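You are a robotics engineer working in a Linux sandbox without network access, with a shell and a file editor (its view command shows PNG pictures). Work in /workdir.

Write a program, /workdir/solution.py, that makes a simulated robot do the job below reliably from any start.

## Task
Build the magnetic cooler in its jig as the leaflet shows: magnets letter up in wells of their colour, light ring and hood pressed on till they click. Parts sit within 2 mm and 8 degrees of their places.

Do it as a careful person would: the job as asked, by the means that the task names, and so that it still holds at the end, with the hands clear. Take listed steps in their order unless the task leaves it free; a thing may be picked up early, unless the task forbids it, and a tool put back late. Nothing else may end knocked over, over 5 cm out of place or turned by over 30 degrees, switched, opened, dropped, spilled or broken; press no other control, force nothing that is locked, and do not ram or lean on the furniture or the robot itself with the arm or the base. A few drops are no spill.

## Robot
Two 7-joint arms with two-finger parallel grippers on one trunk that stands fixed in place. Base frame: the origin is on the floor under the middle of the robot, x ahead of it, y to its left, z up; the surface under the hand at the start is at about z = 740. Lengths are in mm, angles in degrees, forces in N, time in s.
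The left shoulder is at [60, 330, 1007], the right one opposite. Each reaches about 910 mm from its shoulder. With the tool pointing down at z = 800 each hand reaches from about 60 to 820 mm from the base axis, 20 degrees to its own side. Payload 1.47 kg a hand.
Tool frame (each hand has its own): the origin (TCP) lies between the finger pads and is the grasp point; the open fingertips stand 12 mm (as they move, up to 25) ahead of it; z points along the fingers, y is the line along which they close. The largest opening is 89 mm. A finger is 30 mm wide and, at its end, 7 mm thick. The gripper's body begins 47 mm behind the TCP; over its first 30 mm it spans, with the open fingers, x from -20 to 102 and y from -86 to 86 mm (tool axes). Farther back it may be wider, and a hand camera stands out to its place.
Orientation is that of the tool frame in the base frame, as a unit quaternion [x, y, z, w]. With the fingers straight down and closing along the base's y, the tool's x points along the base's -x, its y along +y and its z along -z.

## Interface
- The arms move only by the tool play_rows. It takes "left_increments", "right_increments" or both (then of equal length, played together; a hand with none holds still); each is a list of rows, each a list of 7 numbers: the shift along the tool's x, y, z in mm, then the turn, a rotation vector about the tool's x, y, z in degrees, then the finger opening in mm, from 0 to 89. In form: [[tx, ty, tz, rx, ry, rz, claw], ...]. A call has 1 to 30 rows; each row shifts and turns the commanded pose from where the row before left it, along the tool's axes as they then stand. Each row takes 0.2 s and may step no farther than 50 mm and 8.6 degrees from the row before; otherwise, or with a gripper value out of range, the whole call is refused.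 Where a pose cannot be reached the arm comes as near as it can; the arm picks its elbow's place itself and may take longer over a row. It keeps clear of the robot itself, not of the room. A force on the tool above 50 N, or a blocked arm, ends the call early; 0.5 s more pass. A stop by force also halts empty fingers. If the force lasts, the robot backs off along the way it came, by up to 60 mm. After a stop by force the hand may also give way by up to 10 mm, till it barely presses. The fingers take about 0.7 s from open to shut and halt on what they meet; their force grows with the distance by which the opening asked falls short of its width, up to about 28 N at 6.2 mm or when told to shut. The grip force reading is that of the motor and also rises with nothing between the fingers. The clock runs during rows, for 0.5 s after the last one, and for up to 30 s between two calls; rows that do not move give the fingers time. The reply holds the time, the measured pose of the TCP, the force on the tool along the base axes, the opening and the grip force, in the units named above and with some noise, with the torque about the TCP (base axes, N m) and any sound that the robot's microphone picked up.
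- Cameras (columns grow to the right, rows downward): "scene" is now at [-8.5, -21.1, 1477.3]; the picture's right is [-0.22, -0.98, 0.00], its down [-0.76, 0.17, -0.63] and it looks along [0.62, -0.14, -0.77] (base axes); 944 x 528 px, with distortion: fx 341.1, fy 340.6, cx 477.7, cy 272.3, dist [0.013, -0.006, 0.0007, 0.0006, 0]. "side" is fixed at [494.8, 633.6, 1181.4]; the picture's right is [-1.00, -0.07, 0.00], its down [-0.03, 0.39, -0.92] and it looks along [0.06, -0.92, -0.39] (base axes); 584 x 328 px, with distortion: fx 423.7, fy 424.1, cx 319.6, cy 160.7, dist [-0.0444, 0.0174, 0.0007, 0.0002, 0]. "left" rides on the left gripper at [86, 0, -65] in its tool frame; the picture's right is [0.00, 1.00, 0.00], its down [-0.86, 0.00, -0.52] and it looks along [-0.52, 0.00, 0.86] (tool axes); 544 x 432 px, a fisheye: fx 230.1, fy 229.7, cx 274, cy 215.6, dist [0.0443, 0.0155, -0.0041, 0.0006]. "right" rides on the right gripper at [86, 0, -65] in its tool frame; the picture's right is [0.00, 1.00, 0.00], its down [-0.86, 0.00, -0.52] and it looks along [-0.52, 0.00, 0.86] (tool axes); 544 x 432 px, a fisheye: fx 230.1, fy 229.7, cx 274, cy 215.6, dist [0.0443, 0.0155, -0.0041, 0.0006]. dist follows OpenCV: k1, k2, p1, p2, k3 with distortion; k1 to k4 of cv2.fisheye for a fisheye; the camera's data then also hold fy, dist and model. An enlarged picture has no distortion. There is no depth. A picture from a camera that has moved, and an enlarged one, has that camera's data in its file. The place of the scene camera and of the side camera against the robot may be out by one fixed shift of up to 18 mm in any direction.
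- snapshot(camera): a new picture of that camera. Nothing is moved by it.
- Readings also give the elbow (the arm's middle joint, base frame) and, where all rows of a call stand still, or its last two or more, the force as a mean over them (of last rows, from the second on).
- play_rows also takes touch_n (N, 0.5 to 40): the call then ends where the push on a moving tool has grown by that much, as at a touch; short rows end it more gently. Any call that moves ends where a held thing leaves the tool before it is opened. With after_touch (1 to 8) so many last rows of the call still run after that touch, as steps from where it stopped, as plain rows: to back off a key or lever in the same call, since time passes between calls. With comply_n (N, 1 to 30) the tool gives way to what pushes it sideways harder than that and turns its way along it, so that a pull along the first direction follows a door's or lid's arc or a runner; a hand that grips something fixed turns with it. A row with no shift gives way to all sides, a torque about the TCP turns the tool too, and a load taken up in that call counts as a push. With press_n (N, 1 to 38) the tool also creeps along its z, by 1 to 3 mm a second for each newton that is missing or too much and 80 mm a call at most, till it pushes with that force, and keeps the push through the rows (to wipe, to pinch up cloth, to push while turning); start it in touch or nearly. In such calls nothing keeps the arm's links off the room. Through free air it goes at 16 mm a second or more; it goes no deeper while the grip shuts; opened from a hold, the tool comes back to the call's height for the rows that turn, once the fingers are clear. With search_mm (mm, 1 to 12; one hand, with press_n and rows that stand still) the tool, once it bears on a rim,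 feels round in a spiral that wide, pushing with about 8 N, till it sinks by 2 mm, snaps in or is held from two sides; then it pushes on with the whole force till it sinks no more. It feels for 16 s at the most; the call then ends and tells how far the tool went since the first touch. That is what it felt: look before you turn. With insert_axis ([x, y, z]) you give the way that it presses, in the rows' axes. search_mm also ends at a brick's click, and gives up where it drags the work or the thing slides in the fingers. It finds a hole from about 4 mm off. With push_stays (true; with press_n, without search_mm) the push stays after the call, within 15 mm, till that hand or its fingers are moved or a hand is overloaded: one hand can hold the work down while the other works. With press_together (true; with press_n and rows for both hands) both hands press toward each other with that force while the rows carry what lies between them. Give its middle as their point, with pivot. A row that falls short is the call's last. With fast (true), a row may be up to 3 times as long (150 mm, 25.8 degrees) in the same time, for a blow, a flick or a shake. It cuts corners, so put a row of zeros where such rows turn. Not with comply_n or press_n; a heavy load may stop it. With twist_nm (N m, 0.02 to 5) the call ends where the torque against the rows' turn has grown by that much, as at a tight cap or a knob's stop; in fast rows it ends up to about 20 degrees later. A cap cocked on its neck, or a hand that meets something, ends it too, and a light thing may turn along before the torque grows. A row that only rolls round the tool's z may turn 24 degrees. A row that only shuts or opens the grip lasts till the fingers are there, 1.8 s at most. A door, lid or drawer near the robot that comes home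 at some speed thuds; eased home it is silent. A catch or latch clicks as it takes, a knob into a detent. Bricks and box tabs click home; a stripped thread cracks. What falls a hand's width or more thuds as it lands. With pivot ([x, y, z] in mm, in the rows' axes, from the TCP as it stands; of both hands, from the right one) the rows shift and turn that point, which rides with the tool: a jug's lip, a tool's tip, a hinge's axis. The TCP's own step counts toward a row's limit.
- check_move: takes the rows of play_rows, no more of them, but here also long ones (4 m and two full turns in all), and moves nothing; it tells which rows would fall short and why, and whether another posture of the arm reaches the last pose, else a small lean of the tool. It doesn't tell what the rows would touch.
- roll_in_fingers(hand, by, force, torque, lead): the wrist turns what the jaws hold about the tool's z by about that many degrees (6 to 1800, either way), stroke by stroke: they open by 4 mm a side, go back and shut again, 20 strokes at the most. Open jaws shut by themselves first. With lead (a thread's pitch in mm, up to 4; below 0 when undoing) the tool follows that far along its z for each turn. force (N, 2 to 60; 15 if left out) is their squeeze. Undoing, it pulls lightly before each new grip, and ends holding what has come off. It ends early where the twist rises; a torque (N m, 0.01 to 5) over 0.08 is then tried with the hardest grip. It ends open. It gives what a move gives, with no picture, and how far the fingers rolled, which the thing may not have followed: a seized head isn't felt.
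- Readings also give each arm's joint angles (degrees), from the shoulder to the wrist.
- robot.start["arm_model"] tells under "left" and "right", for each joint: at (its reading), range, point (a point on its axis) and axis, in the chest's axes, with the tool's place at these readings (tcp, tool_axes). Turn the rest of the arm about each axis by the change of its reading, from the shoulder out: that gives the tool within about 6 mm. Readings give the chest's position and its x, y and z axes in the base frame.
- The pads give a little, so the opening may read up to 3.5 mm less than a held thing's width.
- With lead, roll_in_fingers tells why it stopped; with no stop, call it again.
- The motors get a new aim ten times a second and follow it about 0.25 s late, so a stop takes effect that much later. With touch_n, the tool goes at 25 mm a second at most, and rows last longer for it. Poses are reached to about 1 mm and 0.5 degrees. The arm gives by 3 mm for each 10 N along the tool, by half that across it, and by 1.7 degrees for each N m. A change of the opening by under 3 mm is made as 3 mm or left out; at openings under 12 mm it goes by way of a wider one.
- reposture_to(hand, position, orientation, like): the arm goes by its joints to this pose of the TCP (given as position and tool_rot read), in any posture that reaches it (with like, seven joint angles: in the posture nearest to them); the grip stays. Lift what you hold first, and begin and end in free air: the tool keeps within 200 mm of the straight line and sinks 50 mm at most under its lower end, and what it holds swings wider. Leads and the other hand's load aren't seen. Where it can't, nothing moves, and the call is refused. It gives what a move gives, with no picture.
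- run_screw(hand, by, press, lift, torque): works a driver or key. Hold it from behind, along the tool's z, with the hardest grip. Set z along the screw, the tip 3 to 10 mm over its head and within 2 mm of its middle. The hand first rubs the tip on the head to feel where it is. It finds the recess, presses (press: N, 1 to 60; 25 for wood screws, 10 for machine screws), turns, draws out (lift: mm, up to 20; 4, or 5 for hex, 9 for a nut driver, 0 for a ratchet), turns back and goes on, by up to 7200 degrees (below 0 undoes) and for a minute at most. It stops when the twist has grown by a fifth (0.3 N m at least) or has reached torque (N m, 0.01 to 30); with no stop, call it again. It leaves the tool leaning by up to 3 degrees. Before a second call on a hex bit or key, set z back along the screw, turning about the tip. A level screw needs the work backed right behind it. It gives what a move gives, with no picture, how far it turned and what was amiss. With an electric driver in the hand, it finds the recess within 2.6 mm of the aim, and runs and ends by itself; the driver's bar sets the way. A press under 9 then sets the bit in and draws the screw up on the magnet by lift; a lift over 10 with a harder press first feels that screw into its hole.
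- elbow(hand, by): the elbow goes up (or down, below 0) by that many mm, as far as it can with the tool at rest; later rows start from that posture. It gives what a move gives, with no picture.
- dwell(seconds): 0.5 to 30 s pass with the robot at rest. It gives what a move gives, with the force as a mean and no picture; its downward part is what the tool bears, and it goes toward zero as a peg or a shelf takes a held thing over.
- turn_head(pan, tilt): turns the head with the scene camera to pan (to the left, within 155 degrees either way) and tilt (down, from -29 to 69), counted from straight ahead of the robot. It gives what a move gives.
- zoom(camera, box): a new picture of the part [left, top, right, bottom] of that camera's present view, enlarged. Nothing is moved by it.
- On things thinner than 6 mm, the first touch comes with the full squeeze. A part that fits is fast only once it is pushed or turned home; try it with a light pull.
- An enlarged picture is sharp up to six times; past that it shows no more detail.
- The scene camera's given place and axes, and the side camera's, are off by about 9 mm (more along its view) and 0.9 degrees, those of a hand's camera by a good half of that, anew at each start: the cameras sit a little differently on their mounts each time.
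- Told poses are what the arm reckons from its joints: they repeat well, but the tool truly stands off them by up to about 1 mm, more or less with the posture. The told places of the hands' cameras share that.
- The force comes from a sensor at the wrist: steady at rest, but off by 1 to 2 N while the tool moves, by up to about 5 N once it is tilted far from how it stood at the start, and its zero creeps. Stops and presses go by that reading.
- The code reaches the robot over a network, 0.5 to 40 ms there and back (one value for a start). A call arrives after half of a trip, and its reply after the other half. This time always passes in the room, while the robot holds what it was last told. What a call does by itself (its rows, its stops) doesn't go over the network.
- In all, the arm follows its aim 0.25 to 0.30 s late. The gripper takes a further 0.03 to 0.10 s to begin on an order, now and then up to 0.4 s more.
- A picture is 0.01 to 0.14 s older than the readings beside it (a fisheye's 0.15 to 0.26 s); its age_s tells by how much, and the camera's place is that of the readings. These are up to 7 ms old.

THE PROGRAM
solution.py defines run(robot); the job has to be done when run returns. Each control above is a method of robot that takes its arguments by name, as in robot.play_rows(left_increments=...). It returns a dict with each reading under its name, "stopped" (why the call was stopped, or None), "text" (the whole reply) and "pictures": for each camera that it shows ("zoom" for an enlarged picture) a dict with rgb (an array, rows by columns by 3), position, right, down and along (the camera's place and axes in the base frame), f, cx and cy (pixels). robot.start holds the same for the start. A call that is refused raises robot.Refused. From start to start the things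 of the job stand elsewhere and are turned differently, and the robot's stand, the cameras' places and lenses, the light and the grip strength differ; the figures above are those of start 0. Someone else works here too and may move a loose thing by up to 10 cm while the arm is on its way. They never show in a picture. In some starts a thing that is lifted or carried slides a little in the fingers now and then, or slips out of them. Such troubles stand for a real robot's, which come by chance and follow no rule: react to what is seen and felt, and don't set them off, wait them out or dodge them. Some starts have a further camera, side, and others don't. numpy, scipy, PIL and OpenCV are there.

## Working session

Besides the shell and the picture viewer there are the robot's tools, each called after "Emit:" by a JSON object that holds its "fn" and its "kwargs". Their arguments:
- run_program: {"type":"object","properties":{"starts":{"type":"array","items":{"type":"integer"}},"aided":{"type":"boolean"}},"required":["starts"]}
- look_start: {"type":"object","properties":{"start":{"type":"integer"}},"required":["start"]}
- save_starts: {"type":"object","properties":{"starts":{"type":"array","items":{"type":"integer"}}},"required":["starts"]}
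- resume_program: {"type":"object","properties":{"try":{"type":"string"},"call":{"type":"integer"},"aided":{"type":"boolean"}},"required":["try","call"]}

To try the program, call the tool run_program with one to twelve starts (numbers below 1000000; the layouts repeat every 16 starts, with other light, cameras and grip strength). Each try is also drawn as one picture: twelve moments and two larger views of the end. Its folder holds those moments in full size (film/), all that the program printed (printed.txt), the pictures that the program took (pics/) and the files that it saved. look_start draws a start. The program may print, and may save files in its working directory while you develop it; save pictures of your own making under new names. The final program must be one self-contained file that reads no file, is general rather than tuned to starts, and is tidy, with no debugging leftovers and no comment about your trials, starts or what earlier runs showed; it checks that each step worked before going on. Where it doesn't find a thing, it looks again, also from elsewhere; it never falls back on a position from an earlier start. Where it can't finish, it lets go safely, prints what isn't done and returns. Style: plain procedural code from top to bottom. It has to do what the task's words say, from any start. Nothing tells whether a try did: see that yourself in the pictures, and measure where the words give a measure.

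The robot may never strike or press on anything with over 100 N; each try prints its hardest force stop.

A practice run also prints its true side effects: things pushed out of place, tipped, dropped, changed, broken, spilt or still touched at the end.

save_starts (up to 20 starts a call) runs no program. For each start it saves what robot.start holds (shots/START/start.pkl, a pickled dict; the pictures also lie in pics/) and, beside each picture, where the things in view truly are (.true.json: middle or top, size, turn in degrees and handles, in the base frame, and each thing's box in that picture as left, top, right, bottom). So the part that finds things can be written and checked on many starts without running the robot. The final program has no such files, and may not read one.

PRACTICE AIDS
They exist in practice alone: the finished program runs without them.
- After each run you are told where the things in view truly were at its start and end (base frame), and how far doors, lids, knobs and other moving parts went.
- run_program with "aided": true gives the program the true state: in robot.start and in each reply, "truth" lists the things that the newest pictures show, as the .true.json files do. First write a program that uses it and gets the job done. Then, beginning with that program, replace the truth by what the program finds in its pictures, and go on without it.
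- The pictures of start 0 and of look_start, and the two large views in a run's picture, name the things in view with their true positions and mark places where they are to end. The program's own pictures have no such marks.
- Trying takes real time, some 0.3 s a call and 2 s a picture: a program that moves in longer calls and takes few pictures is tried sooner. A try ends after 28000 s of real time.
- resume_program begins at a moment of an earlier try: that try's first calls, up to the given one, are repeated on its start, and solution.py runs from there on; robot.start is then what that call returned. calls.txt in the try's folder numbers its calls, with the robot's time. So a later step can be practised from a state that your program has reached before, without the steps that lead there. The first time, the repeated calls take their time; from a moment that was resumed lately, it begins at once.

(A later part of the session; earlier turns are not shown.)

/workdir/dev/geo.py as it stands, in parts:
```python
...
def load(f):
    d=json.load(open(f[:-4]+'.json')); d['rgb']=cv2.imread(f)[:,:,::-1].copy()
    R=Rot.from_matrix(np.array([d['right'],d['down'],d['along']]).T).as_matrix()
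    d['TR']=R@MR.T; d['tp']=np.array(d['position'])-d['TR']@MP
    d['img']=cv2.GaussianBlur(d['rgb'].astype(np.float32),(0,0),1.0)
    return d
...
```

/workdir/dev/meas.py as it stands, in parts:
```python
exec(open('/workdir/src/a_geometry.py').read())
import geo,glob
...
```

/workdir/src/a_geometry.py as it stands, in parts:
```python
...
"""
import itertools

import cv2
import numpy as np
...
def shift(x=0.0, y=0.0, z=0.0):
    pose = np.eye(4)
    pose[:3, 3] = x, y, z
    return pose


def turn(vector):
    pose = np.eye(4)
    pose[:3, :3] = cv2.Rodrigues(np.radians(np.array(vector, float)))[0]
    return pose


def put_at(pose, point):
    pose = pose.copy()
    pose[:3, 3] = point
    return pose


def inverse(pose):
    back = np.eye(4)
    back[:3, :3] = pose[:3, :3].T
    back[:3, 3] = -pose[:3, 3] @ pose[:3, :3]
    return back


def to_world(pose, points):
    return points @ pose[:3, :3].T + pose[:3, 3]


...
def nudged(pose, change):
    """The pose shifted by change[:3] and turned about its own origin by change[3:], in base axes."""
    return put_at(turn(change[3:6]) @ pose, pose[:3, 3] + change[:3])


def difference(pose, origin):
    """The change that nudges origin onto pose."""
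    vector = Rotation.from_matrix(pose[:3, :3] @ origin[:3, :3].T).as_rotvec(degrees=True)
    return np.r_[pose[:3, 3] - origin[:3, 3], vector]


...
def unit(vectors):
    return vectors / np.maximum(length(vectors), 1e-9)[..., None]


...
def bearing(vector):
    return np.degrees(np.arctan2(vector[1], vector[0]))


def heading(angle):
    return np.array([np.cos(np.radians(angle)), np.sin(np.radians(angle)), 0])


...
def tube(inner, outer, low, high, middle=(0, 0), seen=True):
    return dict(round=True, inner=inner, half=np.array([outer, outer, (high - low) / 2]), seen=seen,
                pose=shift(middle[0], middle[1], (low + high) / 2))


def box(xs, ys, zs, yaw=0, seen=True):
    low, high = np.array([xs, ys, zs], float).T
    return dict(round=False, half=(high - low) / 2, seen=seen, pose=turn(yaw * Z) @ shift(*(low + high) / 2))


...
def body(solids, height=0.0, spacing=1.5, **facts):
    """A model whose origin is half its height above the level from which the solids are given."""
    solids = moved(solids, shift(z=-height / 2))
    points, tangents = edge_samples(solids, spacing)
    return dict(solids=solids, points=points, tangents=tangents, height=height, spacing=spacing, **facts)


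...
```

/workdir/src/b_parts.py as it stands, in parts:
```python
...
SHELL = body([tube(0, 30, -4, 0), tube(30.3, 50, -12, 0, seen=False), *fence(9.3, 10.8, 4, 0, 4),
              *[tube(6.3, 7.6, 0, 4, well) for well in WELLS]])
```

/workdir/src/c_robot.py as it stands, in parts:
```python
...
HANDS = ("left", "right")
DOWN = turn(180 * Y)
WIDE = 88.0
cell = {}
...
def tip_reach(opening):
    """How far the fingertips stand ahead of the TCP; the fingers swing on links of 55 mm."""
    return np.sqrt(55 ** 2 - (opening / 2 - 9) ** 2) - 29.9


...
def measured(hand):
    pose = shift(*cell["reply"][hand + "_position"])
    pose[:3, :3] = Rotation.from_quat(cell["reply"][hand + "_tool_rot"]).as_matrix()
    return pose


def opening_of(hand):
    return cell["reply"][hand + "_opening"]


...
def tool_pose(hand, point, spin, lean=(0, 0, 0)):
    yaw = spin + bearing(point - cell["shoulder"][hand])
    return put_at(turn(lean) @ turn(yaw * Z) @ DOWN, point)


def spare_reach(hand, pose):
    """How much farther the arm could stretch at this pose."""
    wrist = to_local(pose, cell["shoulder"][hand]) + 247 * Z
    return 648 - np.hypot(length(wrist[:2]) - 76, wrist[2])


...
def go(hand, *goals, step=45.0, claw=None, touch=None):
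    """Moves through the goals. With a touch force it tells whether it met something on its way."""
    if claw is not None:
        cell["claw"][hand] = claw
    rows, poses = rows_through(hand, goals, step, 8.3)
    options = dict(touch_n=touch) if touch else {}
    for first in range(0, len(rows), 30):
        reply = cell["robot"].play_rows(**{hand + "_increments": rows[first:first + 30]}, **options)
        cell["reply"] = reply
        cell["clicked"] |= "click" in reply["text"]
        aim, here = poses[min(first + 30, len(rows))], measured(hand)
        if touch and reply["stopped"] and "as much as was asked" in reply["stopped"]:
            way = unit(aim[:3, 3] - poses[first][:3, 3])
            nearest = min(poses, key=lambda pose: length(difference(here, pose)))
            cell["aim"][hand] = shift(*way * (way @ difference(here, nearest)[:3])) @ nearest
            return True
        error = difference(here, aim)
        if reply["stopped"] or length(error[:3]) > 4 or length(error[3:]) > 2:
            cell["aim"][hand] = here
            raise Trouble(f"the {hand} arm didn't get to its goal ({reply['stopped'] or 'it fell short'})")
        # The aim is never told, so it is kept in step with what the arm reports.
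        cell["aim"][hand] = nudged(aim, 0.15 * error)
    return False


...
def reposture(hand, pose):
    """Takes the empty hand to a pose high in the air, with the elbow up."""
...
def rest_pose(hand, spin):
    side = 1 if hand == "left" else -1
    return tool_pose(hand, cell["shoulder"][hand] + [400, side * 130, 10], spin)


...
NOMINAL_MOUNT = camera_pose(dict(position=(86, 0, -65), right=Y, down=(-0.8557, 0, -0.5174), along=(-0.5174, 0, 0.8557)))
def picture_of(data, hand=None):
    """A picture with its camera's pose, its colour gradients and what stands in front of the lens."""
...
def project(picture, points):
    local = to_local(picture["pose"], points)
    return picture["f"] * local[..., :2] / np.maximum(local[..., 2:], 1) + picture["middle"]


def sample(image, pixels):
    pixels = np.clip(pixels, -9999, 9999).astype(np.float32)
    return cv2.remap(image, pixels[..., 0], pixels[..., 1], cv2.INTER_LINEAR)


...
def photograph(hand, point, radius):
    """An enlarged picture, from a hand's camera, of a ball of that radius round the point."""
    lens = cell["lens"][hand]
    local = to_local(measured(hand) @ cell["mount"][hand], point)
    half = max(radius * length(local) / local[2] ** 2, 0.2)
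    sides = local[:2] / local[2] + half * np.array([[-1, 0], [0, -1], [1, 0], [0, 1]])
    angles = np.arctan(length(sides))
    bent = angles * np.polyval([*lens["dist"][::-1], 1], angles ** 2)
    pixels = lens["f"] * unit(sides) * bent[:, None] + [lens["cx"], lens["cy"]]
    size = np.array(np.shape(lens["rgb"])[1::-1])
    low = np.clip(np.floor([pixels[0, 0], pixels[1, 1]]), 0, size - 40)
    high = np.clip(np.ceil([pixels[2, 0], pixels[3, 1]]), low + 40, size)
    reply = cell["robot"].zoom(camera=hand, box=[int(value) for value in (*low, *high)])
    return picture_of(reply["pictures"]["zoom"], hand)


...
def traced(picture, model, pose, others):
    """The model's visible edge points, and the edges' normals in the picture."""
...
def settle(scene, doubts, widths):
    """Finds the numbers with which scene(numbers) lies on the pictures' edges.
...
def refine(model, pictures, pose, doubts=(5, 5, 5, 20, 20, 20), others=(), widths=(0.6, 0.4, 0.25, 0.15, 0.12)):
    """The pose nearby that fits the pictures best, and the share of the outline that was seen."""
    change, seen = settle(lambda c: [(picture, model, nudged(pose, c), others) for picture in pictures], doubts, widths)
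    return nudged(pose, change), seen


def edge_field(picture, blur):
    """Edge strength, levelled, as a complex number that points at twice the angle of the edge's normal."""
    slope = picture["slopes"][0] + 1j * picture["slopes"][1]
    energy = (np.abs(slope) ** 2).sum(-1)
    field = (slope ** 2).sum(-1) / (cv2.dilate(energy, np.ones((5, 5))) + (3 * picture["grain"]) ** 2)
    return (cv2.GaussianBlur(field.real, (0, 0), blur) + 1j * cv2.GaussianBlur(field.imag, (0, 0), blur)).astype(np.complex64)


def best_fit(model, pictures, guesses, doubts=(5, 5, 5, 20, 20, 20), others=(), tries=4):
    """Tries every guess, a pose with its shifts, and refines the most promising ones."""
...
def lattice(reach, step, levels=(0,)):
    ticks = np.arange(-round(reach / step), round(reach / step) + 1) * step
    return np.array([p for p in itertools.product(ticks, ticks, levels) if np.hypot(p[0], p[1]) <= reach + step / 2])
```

```bash
cd /workdir/dev; cat > off.py <<'E'
import glob,json,time,pickle,sys
for f in sorted(glob.glob('/workdir/src/*.py')): exec(compile(open(f).read(),f,'exec'))
np.set_printoptions(precision=2,suppress=True,linewidth=200)
cell.update(mount={h:NOMINAL_MOUNT for h in HANDS},reply={'left_opening':88,'right_opening':88})
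def raw(f):
    d=json.load(open(f[:-4]+'.json')); d['rgb']=cv2.imread(f)[:,:,::-1].copy();return d
def zooms(run): return sorted(glob.glob(f'/workdir/runs/{run:03d}_*/pics/*zoom.png'))
def show(pic,model,pose,size=600,others=(),pad=10,gamma=.7):
    P,n=traced(pic,model,pose,others)
    if len(P)<2: return cv2.resize(pic['rgb'].astype(np.uint8),(size,size))[:,:,::-1].copy()
    uv=project(pic,to_world(pose,P))
    s=size/(np.ptp(uv,axis=0).max()+2*pad);lo=(uv.min(0)+uv.max(0))/2-size/s/2
    im=cv2.warpAffine((255*(pic['rgb']/255)**gamma).astype(np.uint8),np.array([[s,0,-lo[0]*s],[0,s,-lo[1]*s]]),(size,size),flags=cv2.INTER_CUBIC)
    for u in (uv-lo)*s: cv2.circle(im,tuple(np.round(u*8).astype(int)),8,(255,0,255),-1,cv2.LINE_AA,3)
    return im[:,:,::-1].copy()
def sheet(ims,cols,f='/tmp/a.png'):
    ims=list(ims)
    while len(ims)%cols: ims.append(ims[0]*0)
    cv2.imwrite(f,np.vstack([np.hstack(ims[i:i+cols]) for i in range(0,len(ims),cols)]))
E
cat > c2.py <<'E'
from off import *
fs=zooms(8);pics=[picture_of(raw(f),'right') for f in fs[:6]]
g=put_at(turn(-90*Z),[525,-30,764]);fits=[]
t=time.time()
for p in pics:
    q,s=best_fit(SHELL,[p],[(g,lattice(12,1,(-8,-4,0,4,8)))],(5,5,5,1,1,5),tries=2);print(difference(q,g),s,p['f'],p['grain'],time.time()-t);fits.append(q)
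from scipy.optimize import least_squares
def res(x):
    m=NOMINAL_MOUNT@nudged(np.eye(4),x[:6])
    return np.r_[np.hstack([difference(p['tool']@m@inverse(p['pose'])@q,nudged(g,x[6:]))/.3 for p,q in zip(pics,fits)]),x[:6]/[6,6,6,.6,.6,.6],(x[8]+.11)/.1,x[9:11]/.1]
r=least_squares(res,np.zeros(12));print(r.x);print(r.fun[:36].reshape(6,6)*.3)
m=NOMINAL_MOUNT@nudged(np.eye(4),r.x[:6]);np.save('m2.npy',m)
E
python3 c2.py
```

```text
[ 4.01  2.61 -0.9   0.16  0.3  -0.1 ] 0.6783106746288138 1170.8 1.4562595 0.1791517734527588
[ 3.8   4.59 -1.08  0.2   0.19 -0.3 ] 0.757212988728464 1041.2 1.4317653 0.32045722007751465
[ 1.77 -4.13 -0.93 -0.22 -0.   -0.35] 0.6989655141944281 1184.2 1.4758285 0.4951317310333252
[-3.76 -3.67 -0.61 -0.41  0.29 -0.5 ] 0.6827816541610269 1184.2 1.4527845 0.6284706592559814
[-4.64 -2.32 -0.72 -0.4   0.25 -0.32] 0.7591915310668753 886.1 1.4529369 0.7703375816345215
[ 2.44 -3.92 -1.47 -0.12 -0.04 -0.38] 0.7756956984951033 1064.8 1.5130529 0.9167320728302002
[-2.93 -2.52 -2.58  0.07 -0.15 -0.34 -0.42  0.18 -0.11 -0.04  0.11 -0.11]
[[ 0.4  -0.36  0.   -0.09  0.31  0.23]
 [ 0.03  1.   -0.09 -0.05  0.2   0.03]
 [-0.61 -0.28 -0.02 -0.08  0.19 -0.03]
 [ 0.72 -1.07  0.28 -0.08  0.07 -0.17]
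 [-0.1   0.65  0.28 -0.07  0.03  0.  ]
 [-0.45  0.07 -0.46  0.02  0.15 -0.05]]
```

```bash
cd /workdir; python3 - <<'E'
import re
s=open('src/c_robot.py').read()
s=s.replace("""    options = dict(touch_n=touch) if touch else {}
""","""    options = dict(touch_n=touch) if touch else {}
    rows, poses = rows + [[0, 0, 0, 0, 0, 0, rows[-1][6]]], poses + poses[-1:]
""")
s=s.replace("""    reply = cell["robot"].zoom(""","""    time.sleep(0.25)  # a picture is older than the readings, and must not show the arm still moving
    reply = cell["robot"].zoom(""")
open('src/c_robot.py','w').write(s)
s=open('src/a_geometry.py').read()
s=s.replace("import itertools\n","import itertools\nimport time\n")
open('src/a_geometry.py','w').write(s)
E
cat > dev/e6.py <<'E'

def run(robot):
    import time,pickle
    st=robot.start
    cell.update(robot=robot,reply=st,clicked=False,lens={h:st['pictures'][h] for h in HANDS},mount={h:NOMINAL_MOUNT for h in HANDS},claw={h:WIDE for h in HANDS})
    cell['shoulder']={h:np.array(st['chest position'])+np.array(st['arm_model'][h]['point'][0])@np.array(st['chest axes']) for h in HANDS}
    cell['aim']={h:measured(h) for h in HANDS}
    SP={'left':90,'right':270};log=[];t0=time.time()
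    for h in HANDS: reposture(h,rest_pose(h,SP[h]))
    robot.turn_head(pan=0,tilt=50)
    tr=robot.snapshot(camera='scene')['truth']
    T={t['name']:t for t in st['truth']+tr}
    def shot(h,P,rad,tag):
        p=photograph(h,np.array(P,float),rad);log.append((tag,h,list(P)))
    C=np.array(T['cooler pallet']['centre'])
    for h,s in zip(HANDS,(1,-1)):
        go(h,put_at(turn(s*90*Z)@DOWN,C+[0,s*215,275]))
        for x,y in itertools.product((-105,105),(90,275)): shot(h,C+[x,s*y,0],115,'survey')
        go(h,rest_pose(h,SP[h]))
    def look(h,tag,P,spin,x,z,rad,lean=0):
        P=np.array(P,float)
        if h=='left':spin=360-spin
        g=tool_pose(h,P,spin)@turn(lean*Y)@shift(-x,0,-z)
        while spare_reach(h,g)<15: g=shift(*-10*heading(bearing(P-cell['shoulder'][h])))@g
        try: go(h,g)
        except Trouble as e: print(tag,spin,e)
        shot(h,P,rad,tag)
    for h in HANDS:
        P=T['cooler shell']['centre']
        go(h,tool_pose(h,C+[-50,0,170],SP[h]))
        for a in[(320,0,60),(320,80,120),(230,0,60),(140,0,60),(140,70,80),(230,70,110)]: look(h,'cal',P,*a,34)
        top=tool_pose(h,np.array(P)+(tip_reach(0)+5)*Z-40*heading(bearing(P-cell['shoulder'][h])),SP[h])
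        try:
            go(h,shift(z=40)@top,top,claw=0);go(h,shift(z=-10)@top,step=1,touch=2);log.append(('touch',h,measured(h)[2,3]-tip_reach(opening_of(h))))
        except Trouble as e: print(e)
        go(h,shift(z=60)@cell['aim'][h],claw=WIDE)
        for t in tr:
            rad={'heat sink':32,'light ring':40,'grille hood':42,'ring fan':30,'copper block':18,'cooling tile':18,'disc magnet':18}.get(t['name'])
            if not rad or (t['centre'][1]>0)!=(h=='left'):continue
            if t['name']=='disc magnet' and not t['tilt'] and sum(l[0]==t['name'] for l in log)>=4: continue
            for a in[(290,86,70),(290,0,60)]: look(h,t['name'],t['centre'],*a,rad)
            if t['name']!='disc magnet':look(h,t['name'],t['centre'],290,-10,65,rad,-25)
        go(h,shift(z=50)@cell['aim'][h],rest_pose(h,SP[h]))
    pickle.dump((log,tr),open('log.pkl','wb'));print(time.time()-t0)
E
cat src/a_*.py src/b_*.py src/c_*.py dev/e6.py > solution.py
```

```text
(no output)
```

Emit:
{"fn": "run_program", "kwargs": {"starts": [2,0,9,15], "aided": true}}

```text
start 2: the program ran to its end; ended at 116 s after 94 calls; force stops 0; side effects: none; picture: runs/009_start2/film.png
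truly, at the start (base frame, mm): disc magnet middle [546.0, 44.0, 757.0], turned 60.0 degrees; disc magnet middle [585.0, 215.0, 757.0], turned 63.0 degrees; disc magnet middle [385.0, -103.0, 757.0], turned 51.0 degrees; disc magnet middle [470.0, 169.0, 758.0], turned 92.0 degrees; disc magnet middle [367.0, -51.0, 757.0], turned -178.0 degrees; disc magnet middle [475.0, 267.0, 757.0], turned -163.0 degrees; copper block middle [551.0, 137.0, 758.0], turned -106.0 degrees; cooling tile middle [555.0, 100.0, 762.0], turned -90.0 degrees; heat sink middle [447.0, -300.0, 762.0], turned 178.0 degrees; ring fan middle [486.0, -169.0, 756.0], turned 48.0 degrees; light ring middle [357.0, -199.0, 758.0], turned -127.0 degrees; grille hood middle [548.0, -316.0, 766.0], turned 70.0 degrees; cooler shell middle [525.0, -30.0, 764.0], turned -90.0 degrees; cooler pallet middle [485.0, -30.0, 752.0], turned -90.0 degrees; green-sealed box middle [598.0, 435.0, 807.0], turned -90.0 degrees; red-sealed box middle [656.0, 433.0, 807.0], turned -90.0 degrees
truly, at the end (base frame, mm): disc magnet middle [546.0, 44.0, 757.0], turned 60.0 degrees; disc magnet middle [585.0, 215.0, 757.0], turned 63.0 degrees; disc magnet middle [385.0, -103.0, 757.0], turned 51.0 degrees; disc magnet middle [470.0, 169.0, 758.0], turned 92.0 degrees; disc magnet middle [367.0, -51.0, 757.0], turned -178.0 degrees; disc magnet middle [475.0, 267.0, 757.0], turned -163.0 degrees; copper block middle [551.0, 137.0, 758.0], turned -106.0 degrees; cooling tile middle [555.0, 100.0, 762.0], turned -90.0 degrees; heat sink middle [447.0, -300.0, 762.0], turned 178.0 degrees; ring fan middle [486.0, -169.0, 756.0], turned 48.0 degrees; light ring middle [357.0, -199.0, 758.0], turned -127.0 degrees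; grille hood middle [548.0, -316.0, 766.0], turned 70.0 degrees; green-sealed box middle [598.0, 435.0, 807.0], turned -90.0 degrees; red-sealed box middle [656.0, 433.0, 807.0], turned -90.0 degrees; blue-sealed box middle [714.0, 435.0, 807.0], turned -90.0 degrees; ribbed foam stand middle [685.0, 435.0, 757.0], turned -90.0 degrees
93.73153042793274

start 0: the program ran to its end; ended at 120 s after 94 calls; force stops 0; side effects: none; picture: runs/009_start0/film.png
truly, at the start (base frame, mm): disc magnet middle [718.0, 15.0, 757.0], turned 57.0 degrees; disc magnet middle [571.0, -189.0, 757.0], turned -19.0 degrees; disc magnet middle [663.0, -263.0, 757.0], turned -176.0 degrees; disc magnet middle [568.0, 135.0, 746.0], turned 0.0 degrees; disc magnet middle [682.0, 45.0, 757.0], turned 138.0 degrees; disc magnet middle [526.0, -149.0, 757.0], turned -109.0 degrees; copper block middle [647.0, 138.0, 752.0], turned 143.0 degrees; cooling tile middle [655.0, -50.0, 762.0], turned -90.0 degrees; heat sink middle [680.0, -476.0, 762.0], turned -9.0 degrees; ring fan middle [722.0, -168.0, 756.0], turned 161.0 degrees; light ring middle [466.0, -120.0, 758.0], turned -14.0 degrees; grille hood middle [412.0, -288.0, 763.0], turned 150.0 degrees; green-sealed box middle [698.0, 285.0, 807.0], turned -90.0 degrees; cooler pallet middle [585.0, -180.0, 752.0], turned -90.0 degrees; cooler shell middle [625.0, -180.0, 764.0], turned -90.0 degrees; red-sealed box middle [756.0, 283.0, 807.0], turned -90.0 degrees
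truly, at the end (base frame, mm): disc magnet middle [718.0, 15.0, 757.0], turned 57.0 degrees; disc magnet middle [571.0, -189.0, 757.0], turned -19.0 degrees; disc magnet middle [663.0, -263.0, 757.0], turned -176.0 degrees; disc magnet middle [568.0, 135.0, 746.0], turned 0.0 degrees; disc magnet middle [682.0, 45.0, 757.0], turned 138.0 degrees; disc magnet middle [526.0, -149.0, 757.0], turned -109.0 degrees; copper block middle [647.0, 138.0, 752.0], turned 143.0 degrees; cooling tile middle [655.0, -50.0, 762.0], turned -90.0 degrees; heat sink middle [680.0, -476.0, 762.0], turned -9.0 degrees; ring fan middle [722.0, -168.0, 756.0], turned 161.0 degrees; light ring middle [466.0, -120.0, 758.0], turned -14.0 degrees; grille hood middle [412.0, -288.0, 763.0], turned 150.0 degrees; export carton back bottom flap middle [696.0, 535.0, 751.0], turned to 0.0 degrees (shut 90.0, open 0.0); export carton right bottom flap middle [700.0, 505.0, 744.0], turned to -0.0 degrees (shut 90.0, open 0.0); green-sealed box middle [713.0, 299.0, 807.0], turned -89.0 degrees; cooler pallet middle [585.0, -180.0, 752.0], turned -90.0 degrees
truly, parts that move: export carton back bottom flap turns from 90 (shut) to 0 (open) degrees: 0 at the start, 0 to 0 on the way, 0 at the end; export carton right bottom flap turns from 90 (shut) to 0 (open) degrees: -0 at the start, -0 to -0 on the way, -0 at the end
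96.58962559700012

start 9: the program ran to its end; ended at 123 s after 98 calls; force stops 0; side effects: none; picture: runs/009_start9/film.png
truly, at the start (base frame, mm): disc magnet middle [568.0, 317.0, 757.0], turned 142.0 degrees; disc magnet middle [467.0, 7.0, 745.0], turned 10.0 degrees; disc magnet middle [682.0, 301.0, 757.0], turned -16.0 degrees; disc magnet middle [467.0, 143.0, 746.0], turned -90.0 degrees; disc magnet middle [777.0, 44.0, 757.0], turned 111.0 degrees; disc magnet middle [536.0, -145.0, 757.0], turned -27.0 degrees; copper block middle [603.0, 158.0, 759.0], turned 128.0 degrees; cooling tile middle [705.0, 150.0, 762.0], turned -90.0 degrees; heat sink middle [537.0, -303.0, 757.0], turned 37.0 degrees; ring fan middle [586.0, -23.0, 756.0], turned 119.0 degrees; light ring middle [558.0, 93.0, 758.0], turned -99.0 degrees; grille hood middle [710.0, -169.0, 766.0], turned 66.0 degrees; cooler pallet middle [635.0, 20.0, 752.0], turned -90.0 degrees; cooler shell middle [675.0, 20.0, 764.0], turned -90.0 degrees
truly, at the end (base frame, mm): disc magnet middle [568.0, 317.0, 757.0], turned 142.0 degrees; disc magnet middle [467.0, 7.0, 745.0], turned 10.0 degrees; disc magnet middle [682.0, 301.0, 757.0], turned -16.0 degrees; disc magnet middle [467.0, 143.0, 746.0], turned -90.0 degrees; disc magnet middle [777.0, 44.0, 757.0], turned 111.0 degrees; disc magnet middle [536.0, -145.0, 757.0], turned -27.0 degrees; copper block middle [603.0, 158.0, 759.0], turned 128.0 degrees; cooling tile middle [705.0, 150.0, 762.0], turned -90.0 degrees; heat sink middle [537.0, -303.0, 757.0], turned 37.0 degrees; ring fan middle [547.0, -102.0, 756.0], turned 115.0 degrees; light ring middle [558.0, 93.0, 758.0], turned -99.0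 degrees; grille hood middle [710.0, -169.0, 766.0], turned 66.0 degrees; green-sealed box middle [748.0, 485.0, 807.0], turned -90.0 degrees; red-sealed box middle [806.0, 483.0, 807.0], turned -90.0 degrees
99.58146524429321

start 15: the program ran to its end; ended at 116 s after 94 calls; force stops 0; side effects: none; picture: runs/009_start15/film.png
truly, at the start (base frame, mm): disc magnet middle [409.0, -156.0, 757.0], turned -10.0 degrees; disc magnet middle [640.0, 105.0, 757.0], turned -60.0 degrees; disc magnet middle [589.0, 162.0, 757.0], turned 158.0 degrees; disc magnet middle [601.0, 108.0, 757.0], turned -177.0 degrees; disc magnet middle [430.0, -305.0, 757.0], turned -128.0 degrees; disc magnet middle [598.0, -46.0, 757.0], turned 0.0 degrees; copper block middle [706.0, -133.0, 750.0], turned 27.0 degrees; cooling tile middle [605.0, 0.0, 762.0], turned -90.0 degrees; heat sink middle [368.0, -221.0, 760.0], turned 16.0 degrees; ring fan middle [537.0, 15.0, 757.0], turned -170.0 degrees; light ring middle [431.0, -68.0, 758.0], turned 120.0 degrees; grille hood middle [465.0, -231.0, 766.0], turned 76.0 degrees; green-sealed box middle [648.0, 335.0, 807.0], turned -90.0 degrees; cooler pallet middle [535.0, -130.0, 752.0], turned -90.0 degrees; cooler shell middle [575.0, -130.0, 764.0], turned -90.0 degrees; red-sealed box middle [706.0, 333.0, 807.0], turned -90.0 degrees
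truly, at the end (base frame, mm): disc magnet middle [409.0, -156.0, 757.0], turned -10.0 degrees; disc magnet middle [640.0, 105.0, 757.0], turned -60.0 degrees; disc magnet middle [589.0, 162.0, 757.0], turned 158.0 degrees; disc magnet middle [601.0, 108.0, 757.0], turned -177.0 degrees; disc magnet middle [430.0, -305.0, 757.0], turned -128.0 degrees; disc magnet middle [598.0, -46.0, 757.0], turned 0.0 degrees; copper block middle [706.0, -133.0, 750.0], turned 27.0 degrees; cooling tile middle [605.0, 0.0, 762.0], turned -90.0 degrees; heat sink middle [368.0, -221.0, 760.0], turned 16.0 degrees; ring fan middle [537.0, 15.0, 757.0], turned -170.0 degrees; light ring middle [431.0, -68.0, 758.0], turned 120.0 degrees; grille hood middle [465.0, -231.0, 766.0], turned 76.0 degrees; green-sealed box middle [648.0, 335.0, 807.0], turned -90.0 degrees; export carton right bottom flap middle [650.0, 555.0, 744.0], turned to -0.0 degrees (shut 90.0, open 0.0); red-sealed box middle [706.0, 333.0, 807.0], turned -90.0 degrees; export carton back bottom flap middle [646.0, 585.0, 751.0], turned to 0.0 degrees (shut 90.0, open 0.0)
truly, parts that move: export carton right bottom flap turns from 90 (shut) to 0 (open) degrees: -0 at the start, -0 to -0 on the way, -0 at the end; export carton back bottom flap turns from 90 (shut) to 0 (open) degrees: 0 at the start, 0 to 0 on the way, 0 at the end
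93.36886835098267
```

```bash
ls /workdir/runs
```

```text
002_start0
003_start0
004_start0
005_start14
006_start14
007_start14
008_start2
009_start0
009_start15
009_start2
009_start9
```

```bash
cd /workdir/dev; cat > c3.py <<'E'
from off import *
from scipy.optimize import least_squares
def dataset(d):
    log,tr=pickle.load(open(d+'/log.pkl','rb'));fs=iter(sorted(glob.glob(d+'/pics/*zoom.png')))
    return [(t,h,P,None if t=='touch' else next(fs)) for t,h,P in log],tr
if __name__=='__main__':
  for d in sorted(glob.glob('../runs/%s_*'%sys.argv[1])):
    log,tr=dataset(d);M={}
    for h in HANDS:
        cell['mount'][h]=NOMINAL_MOUNT
        L=[l for l in log if l[0]=='cal' and l[1]==h];z=[l[2] for l in log if l[0]=='touch' and l[1]==h];z=z[0] if z else 764
        pics=[picture_of(raw(l[3]),h) for l in L]
        g=put_at(turn(-90*Z),[*L[0][2][:2],z])
        fits=[best_fit(SHELL,[p],[(g,lattice(14,1,(-8,-4,0,4,8)))],(5,5,5,1,1,5),tries=2)[0] for p in pics]
        def res(x):
            m=NOMINAL_MOUNT@nudged(np.eye(4),x[:6])
            return np.r_[np.hstack([difference(p['tool']@m@inverse(p['pose'])@q,nudged(g,x[6:]))/.2 for p,q in zip(pics,fits)]),x[:6]/[6,6,6,.6,.6,.6],x[8]/.05,x[9:11]/.1]
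        r=least_squares(res,np.zeros(12));e=r.fun[:36].reshape(6,6)*.2
        print(d[-8:],h,round(z,2),r.x,'rms',np.sqrt((e**2).mean(0)),round(pics[0]['grain'],2))
        M[h]=NOMINAL_MOUNT@nudged(np.eye(4),r.x[:6])
    pickle.dump(M,open(d+'/mount.pkl','wb'))
E
python3 c3.py 009
```

```text
9_start0 left 763.24 [-3.29  3.8  -1.13 -0.06  0.36 -0.67  0.09  0.23 -0.   -0.01 -0.   -0.02] rms [0.11 0.08 0.11 0.04 0.04 0.03] 1.03
9_start0 right 763.74 [-0.62 -2.99  3.33  0.12 -0.26  0.13  0.36  0.53  0.   -0.03 -0.03 -0.04] rms [0.15 0.09 0.17 0.05 0.07 0.04] 0.97
_start15 left 763.74 [ 6.66 -2.55  4.9  -0.4   0.14  0.1   0.62  0.35  0.   -0.02  0.02  0.13] rms [0.14 0.07 0.14 0.06 0.06 0.05] 0.81
_start15 right 763.84 [ 1.92 -2.65  1.69  0.12  0.38  0.45  0.44 -0.47  0.   -0.01  0.02 -0.12] rms [0.16 0.12 0.28 0.04 0.04 0.02] 1.49
9_start2 left 763.54 [ 2.58 -0.66 -5.06 -0.47  0.14  0.58 -0.17  0.37 -0.   -0.25  0.1   0.18] rms [0.04 0.09 0.25 0.62 0.22 0.03] 1.17
9_start2 right 763.54 [-3.18 -2.73 -2.42  0.06 -0.03 -0.48 -0.66 -0.05 -0.   -0.06  0.14  0.03] rms [0.23 0.1  0.21 0.07 0.12 0.04] 1.4
9_start9 left 763.84 [ 2.67 -1.93 13.66  0.1  -0.43  0.32  0.15  0.12  0.   -0.02 -0.06 -0.46] rms [0.18 0.25 0.31 0.07 0.07 0.01] 1.34
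9_start9 right 763.14 [ 1.14  2.67 -4.2   0.25  0.5  -0.01  0.11 -0.09 -0.    0.   -0.02 -0.01] rms [0.14 0.16 0.39 0.07 0.06 0.03] 0.81
```

```bash
cd /workdir/dev; cat > m3.py <<'E'
from c3 import *
mods={'light ring':body([tube(27.4,30,0,8),tube(26,27.3,8,12)],12),
'heat sink':body([tube(0,22,2,4),tube(0,7,4,13),tube(0,2,13,20)]+[box((7,22),(-.5,.5),(4,12),a) for a in range(0,360,15)],21,2),
'ring fan':body([tube(20.6,22,0,8),tube(2.25,9,0,8),tube(9,20.5,.5,6,seen=False)],8),
'grille hood':body([tube(26,30,0,28),tube(0,6.5,26,28)],28,2),'cal':SHELL}
out=[]
for name,mod in mods.items():
    H=mod['height'];rs=np.arange(0,32,.05);zs=np.arange(-2,H+1.5,.05) if H else np.arange(-2,6,.05)
    acc=np.zeros((len(zs),len(rs)));cnt=0
    for d in sorted(glob.glob('../runs/009_*')):
        log,tr=dataset(d);cell['mount']=pickle.load(open(d+'/mount.pkl','rb'))
        L=[l for l in log if l[0]==name][:3]
        t=[t for t in tr if t['name']==(name if H else 'cooler shell')][0]
        if t['tilt'] or (name=='ring fan' and d.endswith('t9')):continue
        pics=[picture_of(raw(l[3]),l[1]) for l in L]
        g=put_at(turn(t['yaw']*Z),[*t['centre'][:2],752+H/2 if H else 764])
        q,s=best_fit(mod,pics,[(g,lattice(1,.5,(-.5,0)))],(1,1,.1,.1,.1,2),tries=1);print(name,difference(q,g),s)
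        if not H:q=q@shift(19,0,0)
        for p in pics:
            f=edge_field(p,.4);f=np.dstack([f.real,f.imag])
            for a in np.arange(0,360,5)+1.3:
                P=rs[None,:,None]*heading(a)+(zs[:,None,None]-H/2)*Z
                uv=project(p,to_world(q,P));tt=unit(project(p,to_world(q,P+.1*heading(a+90)))-uv)@[1,1j]
                v=sample(f,uv)@[1,1j];acc+=np.maximum(-(v*np.conj(tt)**2).real,0)**4;cnt+=1
    acc/=cnt
    pk=np.argwhere((acc==cv2.dilate(acc,np.ones((15,15))))&(acc>.2))
    print(name,[(round(float(rs[j]),2),round(float(zs[i]),2),round(float(acc[i,j]),2)) for i,j in sorted(pk,key=lambda p:-acc[p[0],p[1]])[:16]])
    out.append(np.clip(acc[::-1]*500,0,255).astype(np.uint8))
A=np.vstack([out[0],out[1],out[4]]);B=np.vstack([out[2],out[3]]);B=np.pad(B,((0,len(A)-len(B)),(0,0)))
cv2.imwrite('/tmp/a.png',np.hstack([A,B]))
E
time python3 m3.py
```

```text
light ring [ 0.42  0.3  -0.2   0.12  0.08  0.06] 0.47195702704182796
light ring [ 0.46 -0.27 -0.15  0.23  0.19  0.05] 0.45302048466966827
light ring [-0.13  0.14  0.22  0.29  0.18  0.01] 0.4230446125954222
light ring [ 0.24  0.01 -0.02 -0.07  0.17  0.01] 0.3596990954660547
light ring [(25.9, 12.0, 0.28), (27.3, 12.05, 0.2)]
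heat sink [ 0.52  0.52  0.67  0.17 -0.07 -0.2 ] 0.6781094830707691
heat sink [-0.31  0.46  0.84  0.05  0.14  0.03] 0.6081410227332021
heat sink []
ring fan [ 0.29  0.51  0.17  0.05 -0.14  0.  ] 0.5193671020056145
ring fan [-0.51  0.4   0.6   0.24  0.3   0.12] 0.7062397467002635
ring fan [(21.95, 8.0, 0.26), (2.25, 8.0, 0.26), (20.55, 8.0, 0.23), (9.0, 8.0, 0.2)]
grille hood [ 0.19 -0.44  0.34 -0.1  -0.   -0.03] 0.34739245722964207
grille hood [-0.32  0.25  0.56 -0.01  0.16  0.01] 0.4218544651148044
grille hood [-0.07 -0.02  0.11  0.03 -0.15  0.02] 0.3598970049482101
grille hood [(22.4, 28.0, 0.23), (26.35, 28.0, 0.21), (17.4, 28.0, 0.21), (20.5, 28.05, 0.21), (6.75, 28.1, 0.2)]Traceback (most recent call last):
  File "/workdir/dev/m3.py", line 13, in <module>
    t=[t for t in tr if t['name']==(name if H else 'cooler shell')][0]
      ~~~~~~~~~~~~~~~~~~~~~~~~~~~~~~~~~~~~~~~~~~~~~~~~~~~~~~~~~~~~~^^^
IndexError: list index out of range

real	1m39.710s
user	1m40.720s
sys	0m2.698s
```

View /tmp/a.png

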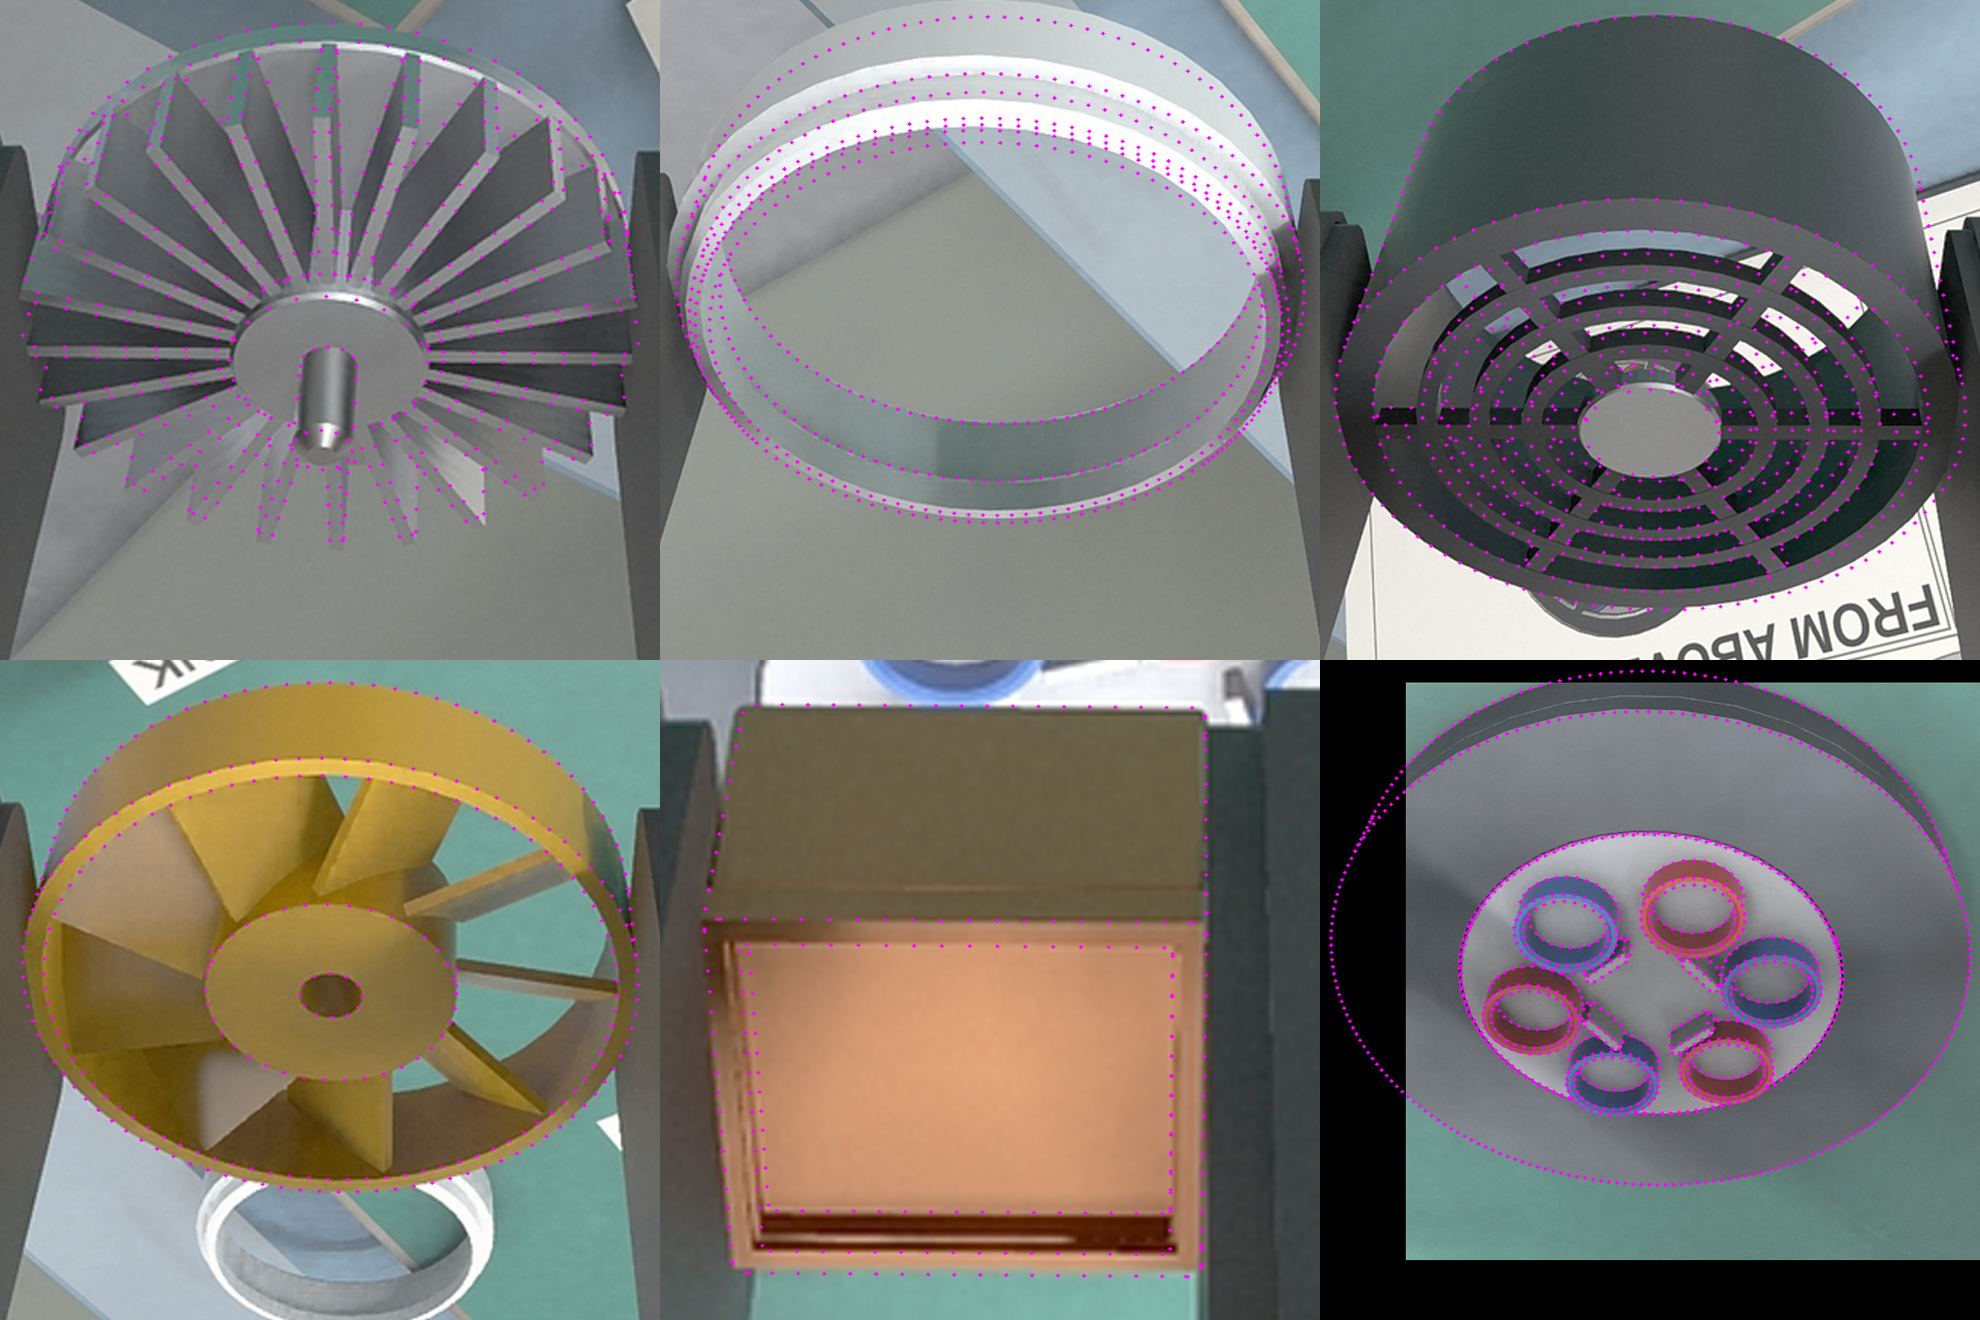

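```bash
cd /workdir/dev; python3 - <<'E'
s=open('../src/c_robot.py').read()
old=s[s.index("    change, seen = settle(lambda c: [(picture, model, nudged"):s.index("def edge_field")]
new='''    def scene(numbers):
        # The told poses are a little off, and differently so for each picture.
        slack = numbers[6:].reshape(-1, 3)
        slack = slack - slack.mean(0)
        return [(picture, model, shift(*off) @ nudged(pose, numbers), others) for picture, off in zip(pictures, slack)]

    change, seen = settle(scene, [*doubts] + [0.15] * 3 * len(pictures), widths)
    return nudged(pose, change), seen


'''
open('../src/c_robot.py','w').write(s.replace(old,new))
s=open('m3.py').read()
s=s.replace("t=[t for t in tr if t['name']==(name if H else 'cooler shell')][0]","t=[t for t in tr if t['name']==name][0] if H else dict(tilt=0,yaw=-90,centre=L[0][2])")
s=s.replace("        if not H:q=q@shift(19,0,0)\n        for p in pics:\n","        q0=q\n        for p in pics:\n            q=refine(mod,[p],q0,(.3,.3,.02,.02,.02,.3))[0]@shift(0 if H else 19)\n").replace("acc>.2","acc>.12").replace("0,360,5)","0,360,7.2)").replace("tube(26,30,0,28),tube(0,6.5,26,28)","tube(26.35,30,0,28),tube(20.5,22.4,26,28),tube(15.5,17.4,26,28)").replace("acc[::-1]*500","acc[::-1]*800").replace(";print(name,difference(q,g),s)","")
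open('m3.py','w').write(s)
E
python3 m3.py
```

```text
light ring [(25.9, 12.0, 0.5), (30.1, 7.95, 0.38), (27.25, 12.1, 0.32), (28.1, 11.2, 0.25), (25.7, 12.85, 0.25), (26.85, 1.05, 0.23), (26.3, 10.0, 0.23), (29.75, 9.45, 0.22), (29.5, 10.55, 0.2), (26.65, 8.25, 0.2), (26.55, 8.75, 0.2), (27.65, 10.15, 0.19), (27.5, 10.8, 0.19), (28.1, 8.05, 0.18), (29.35, 11.25, 0.18), (26.9, 7.15, 0.16)]
heat sink [(1.0, 20.55, 0.22), (2.05, 19.55, 0.2), (1.05, 19.0, 0.19), (1.05, 18.2, 0.17), (1.0, 19.7, 0.17), (1.0, 21.35, 0.17), (2.05, 17.7, 0.16), (1.05, 16.7, 0.16), (6.7, 13.0, 0.16), (2.05, 13.05, 0.15), (1.0, 22.15, 0.15), (22.1, 2.15, 0.15), (2.1, 16.55, 0.15), (6.7, 12.45, 0.14), (21.85, 3.8, 0.13)]
ring fan [(2.25, 8.0, 0.54), (22.0, 8.0, 0.52), (20.6, 8.0, 0.46), (9.0, 8.0, 0.42), (20.5, 8.7, 0.21), (20.75, 7.2, 0.19), (22.0, 0.0, 0.19), (22.3, 6.1, 0.16), (20.9, 6.0, 0.14), (2.25, 5.8, 0.14)]
grille hood [(22.4, 28.0, 0.42), (26.4, 28.0, 0.41), (17.45, 28.0, 0.38), (20.5, 28.0, 0.38), (12.45, 28.0, 0.35), (15.5, 28.0, 0.34), (6.75, 28.15, 0.32), (29.95, 28.0, 0.31), (10.5, 28.0, 0.29), (6.8, 27.6, 0.26), (22.6, 27.15, 0.2), (6.7, 29.45, 0.2), (22.25, 29.05, 0.2), (26.1, 29.4, 0.2), (22.7, 26.6, 0.19), (6.9, 26.0, 0.19)]
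cal [(7.65, 4.15, 0.48), (6.3, 3.65, 0.43), (6.8, 4.25, 0.27), (7.6, 0.1, 0.16), (6.35, 0.05, 0.15), (6.75, 2.9, 0.14)]
```

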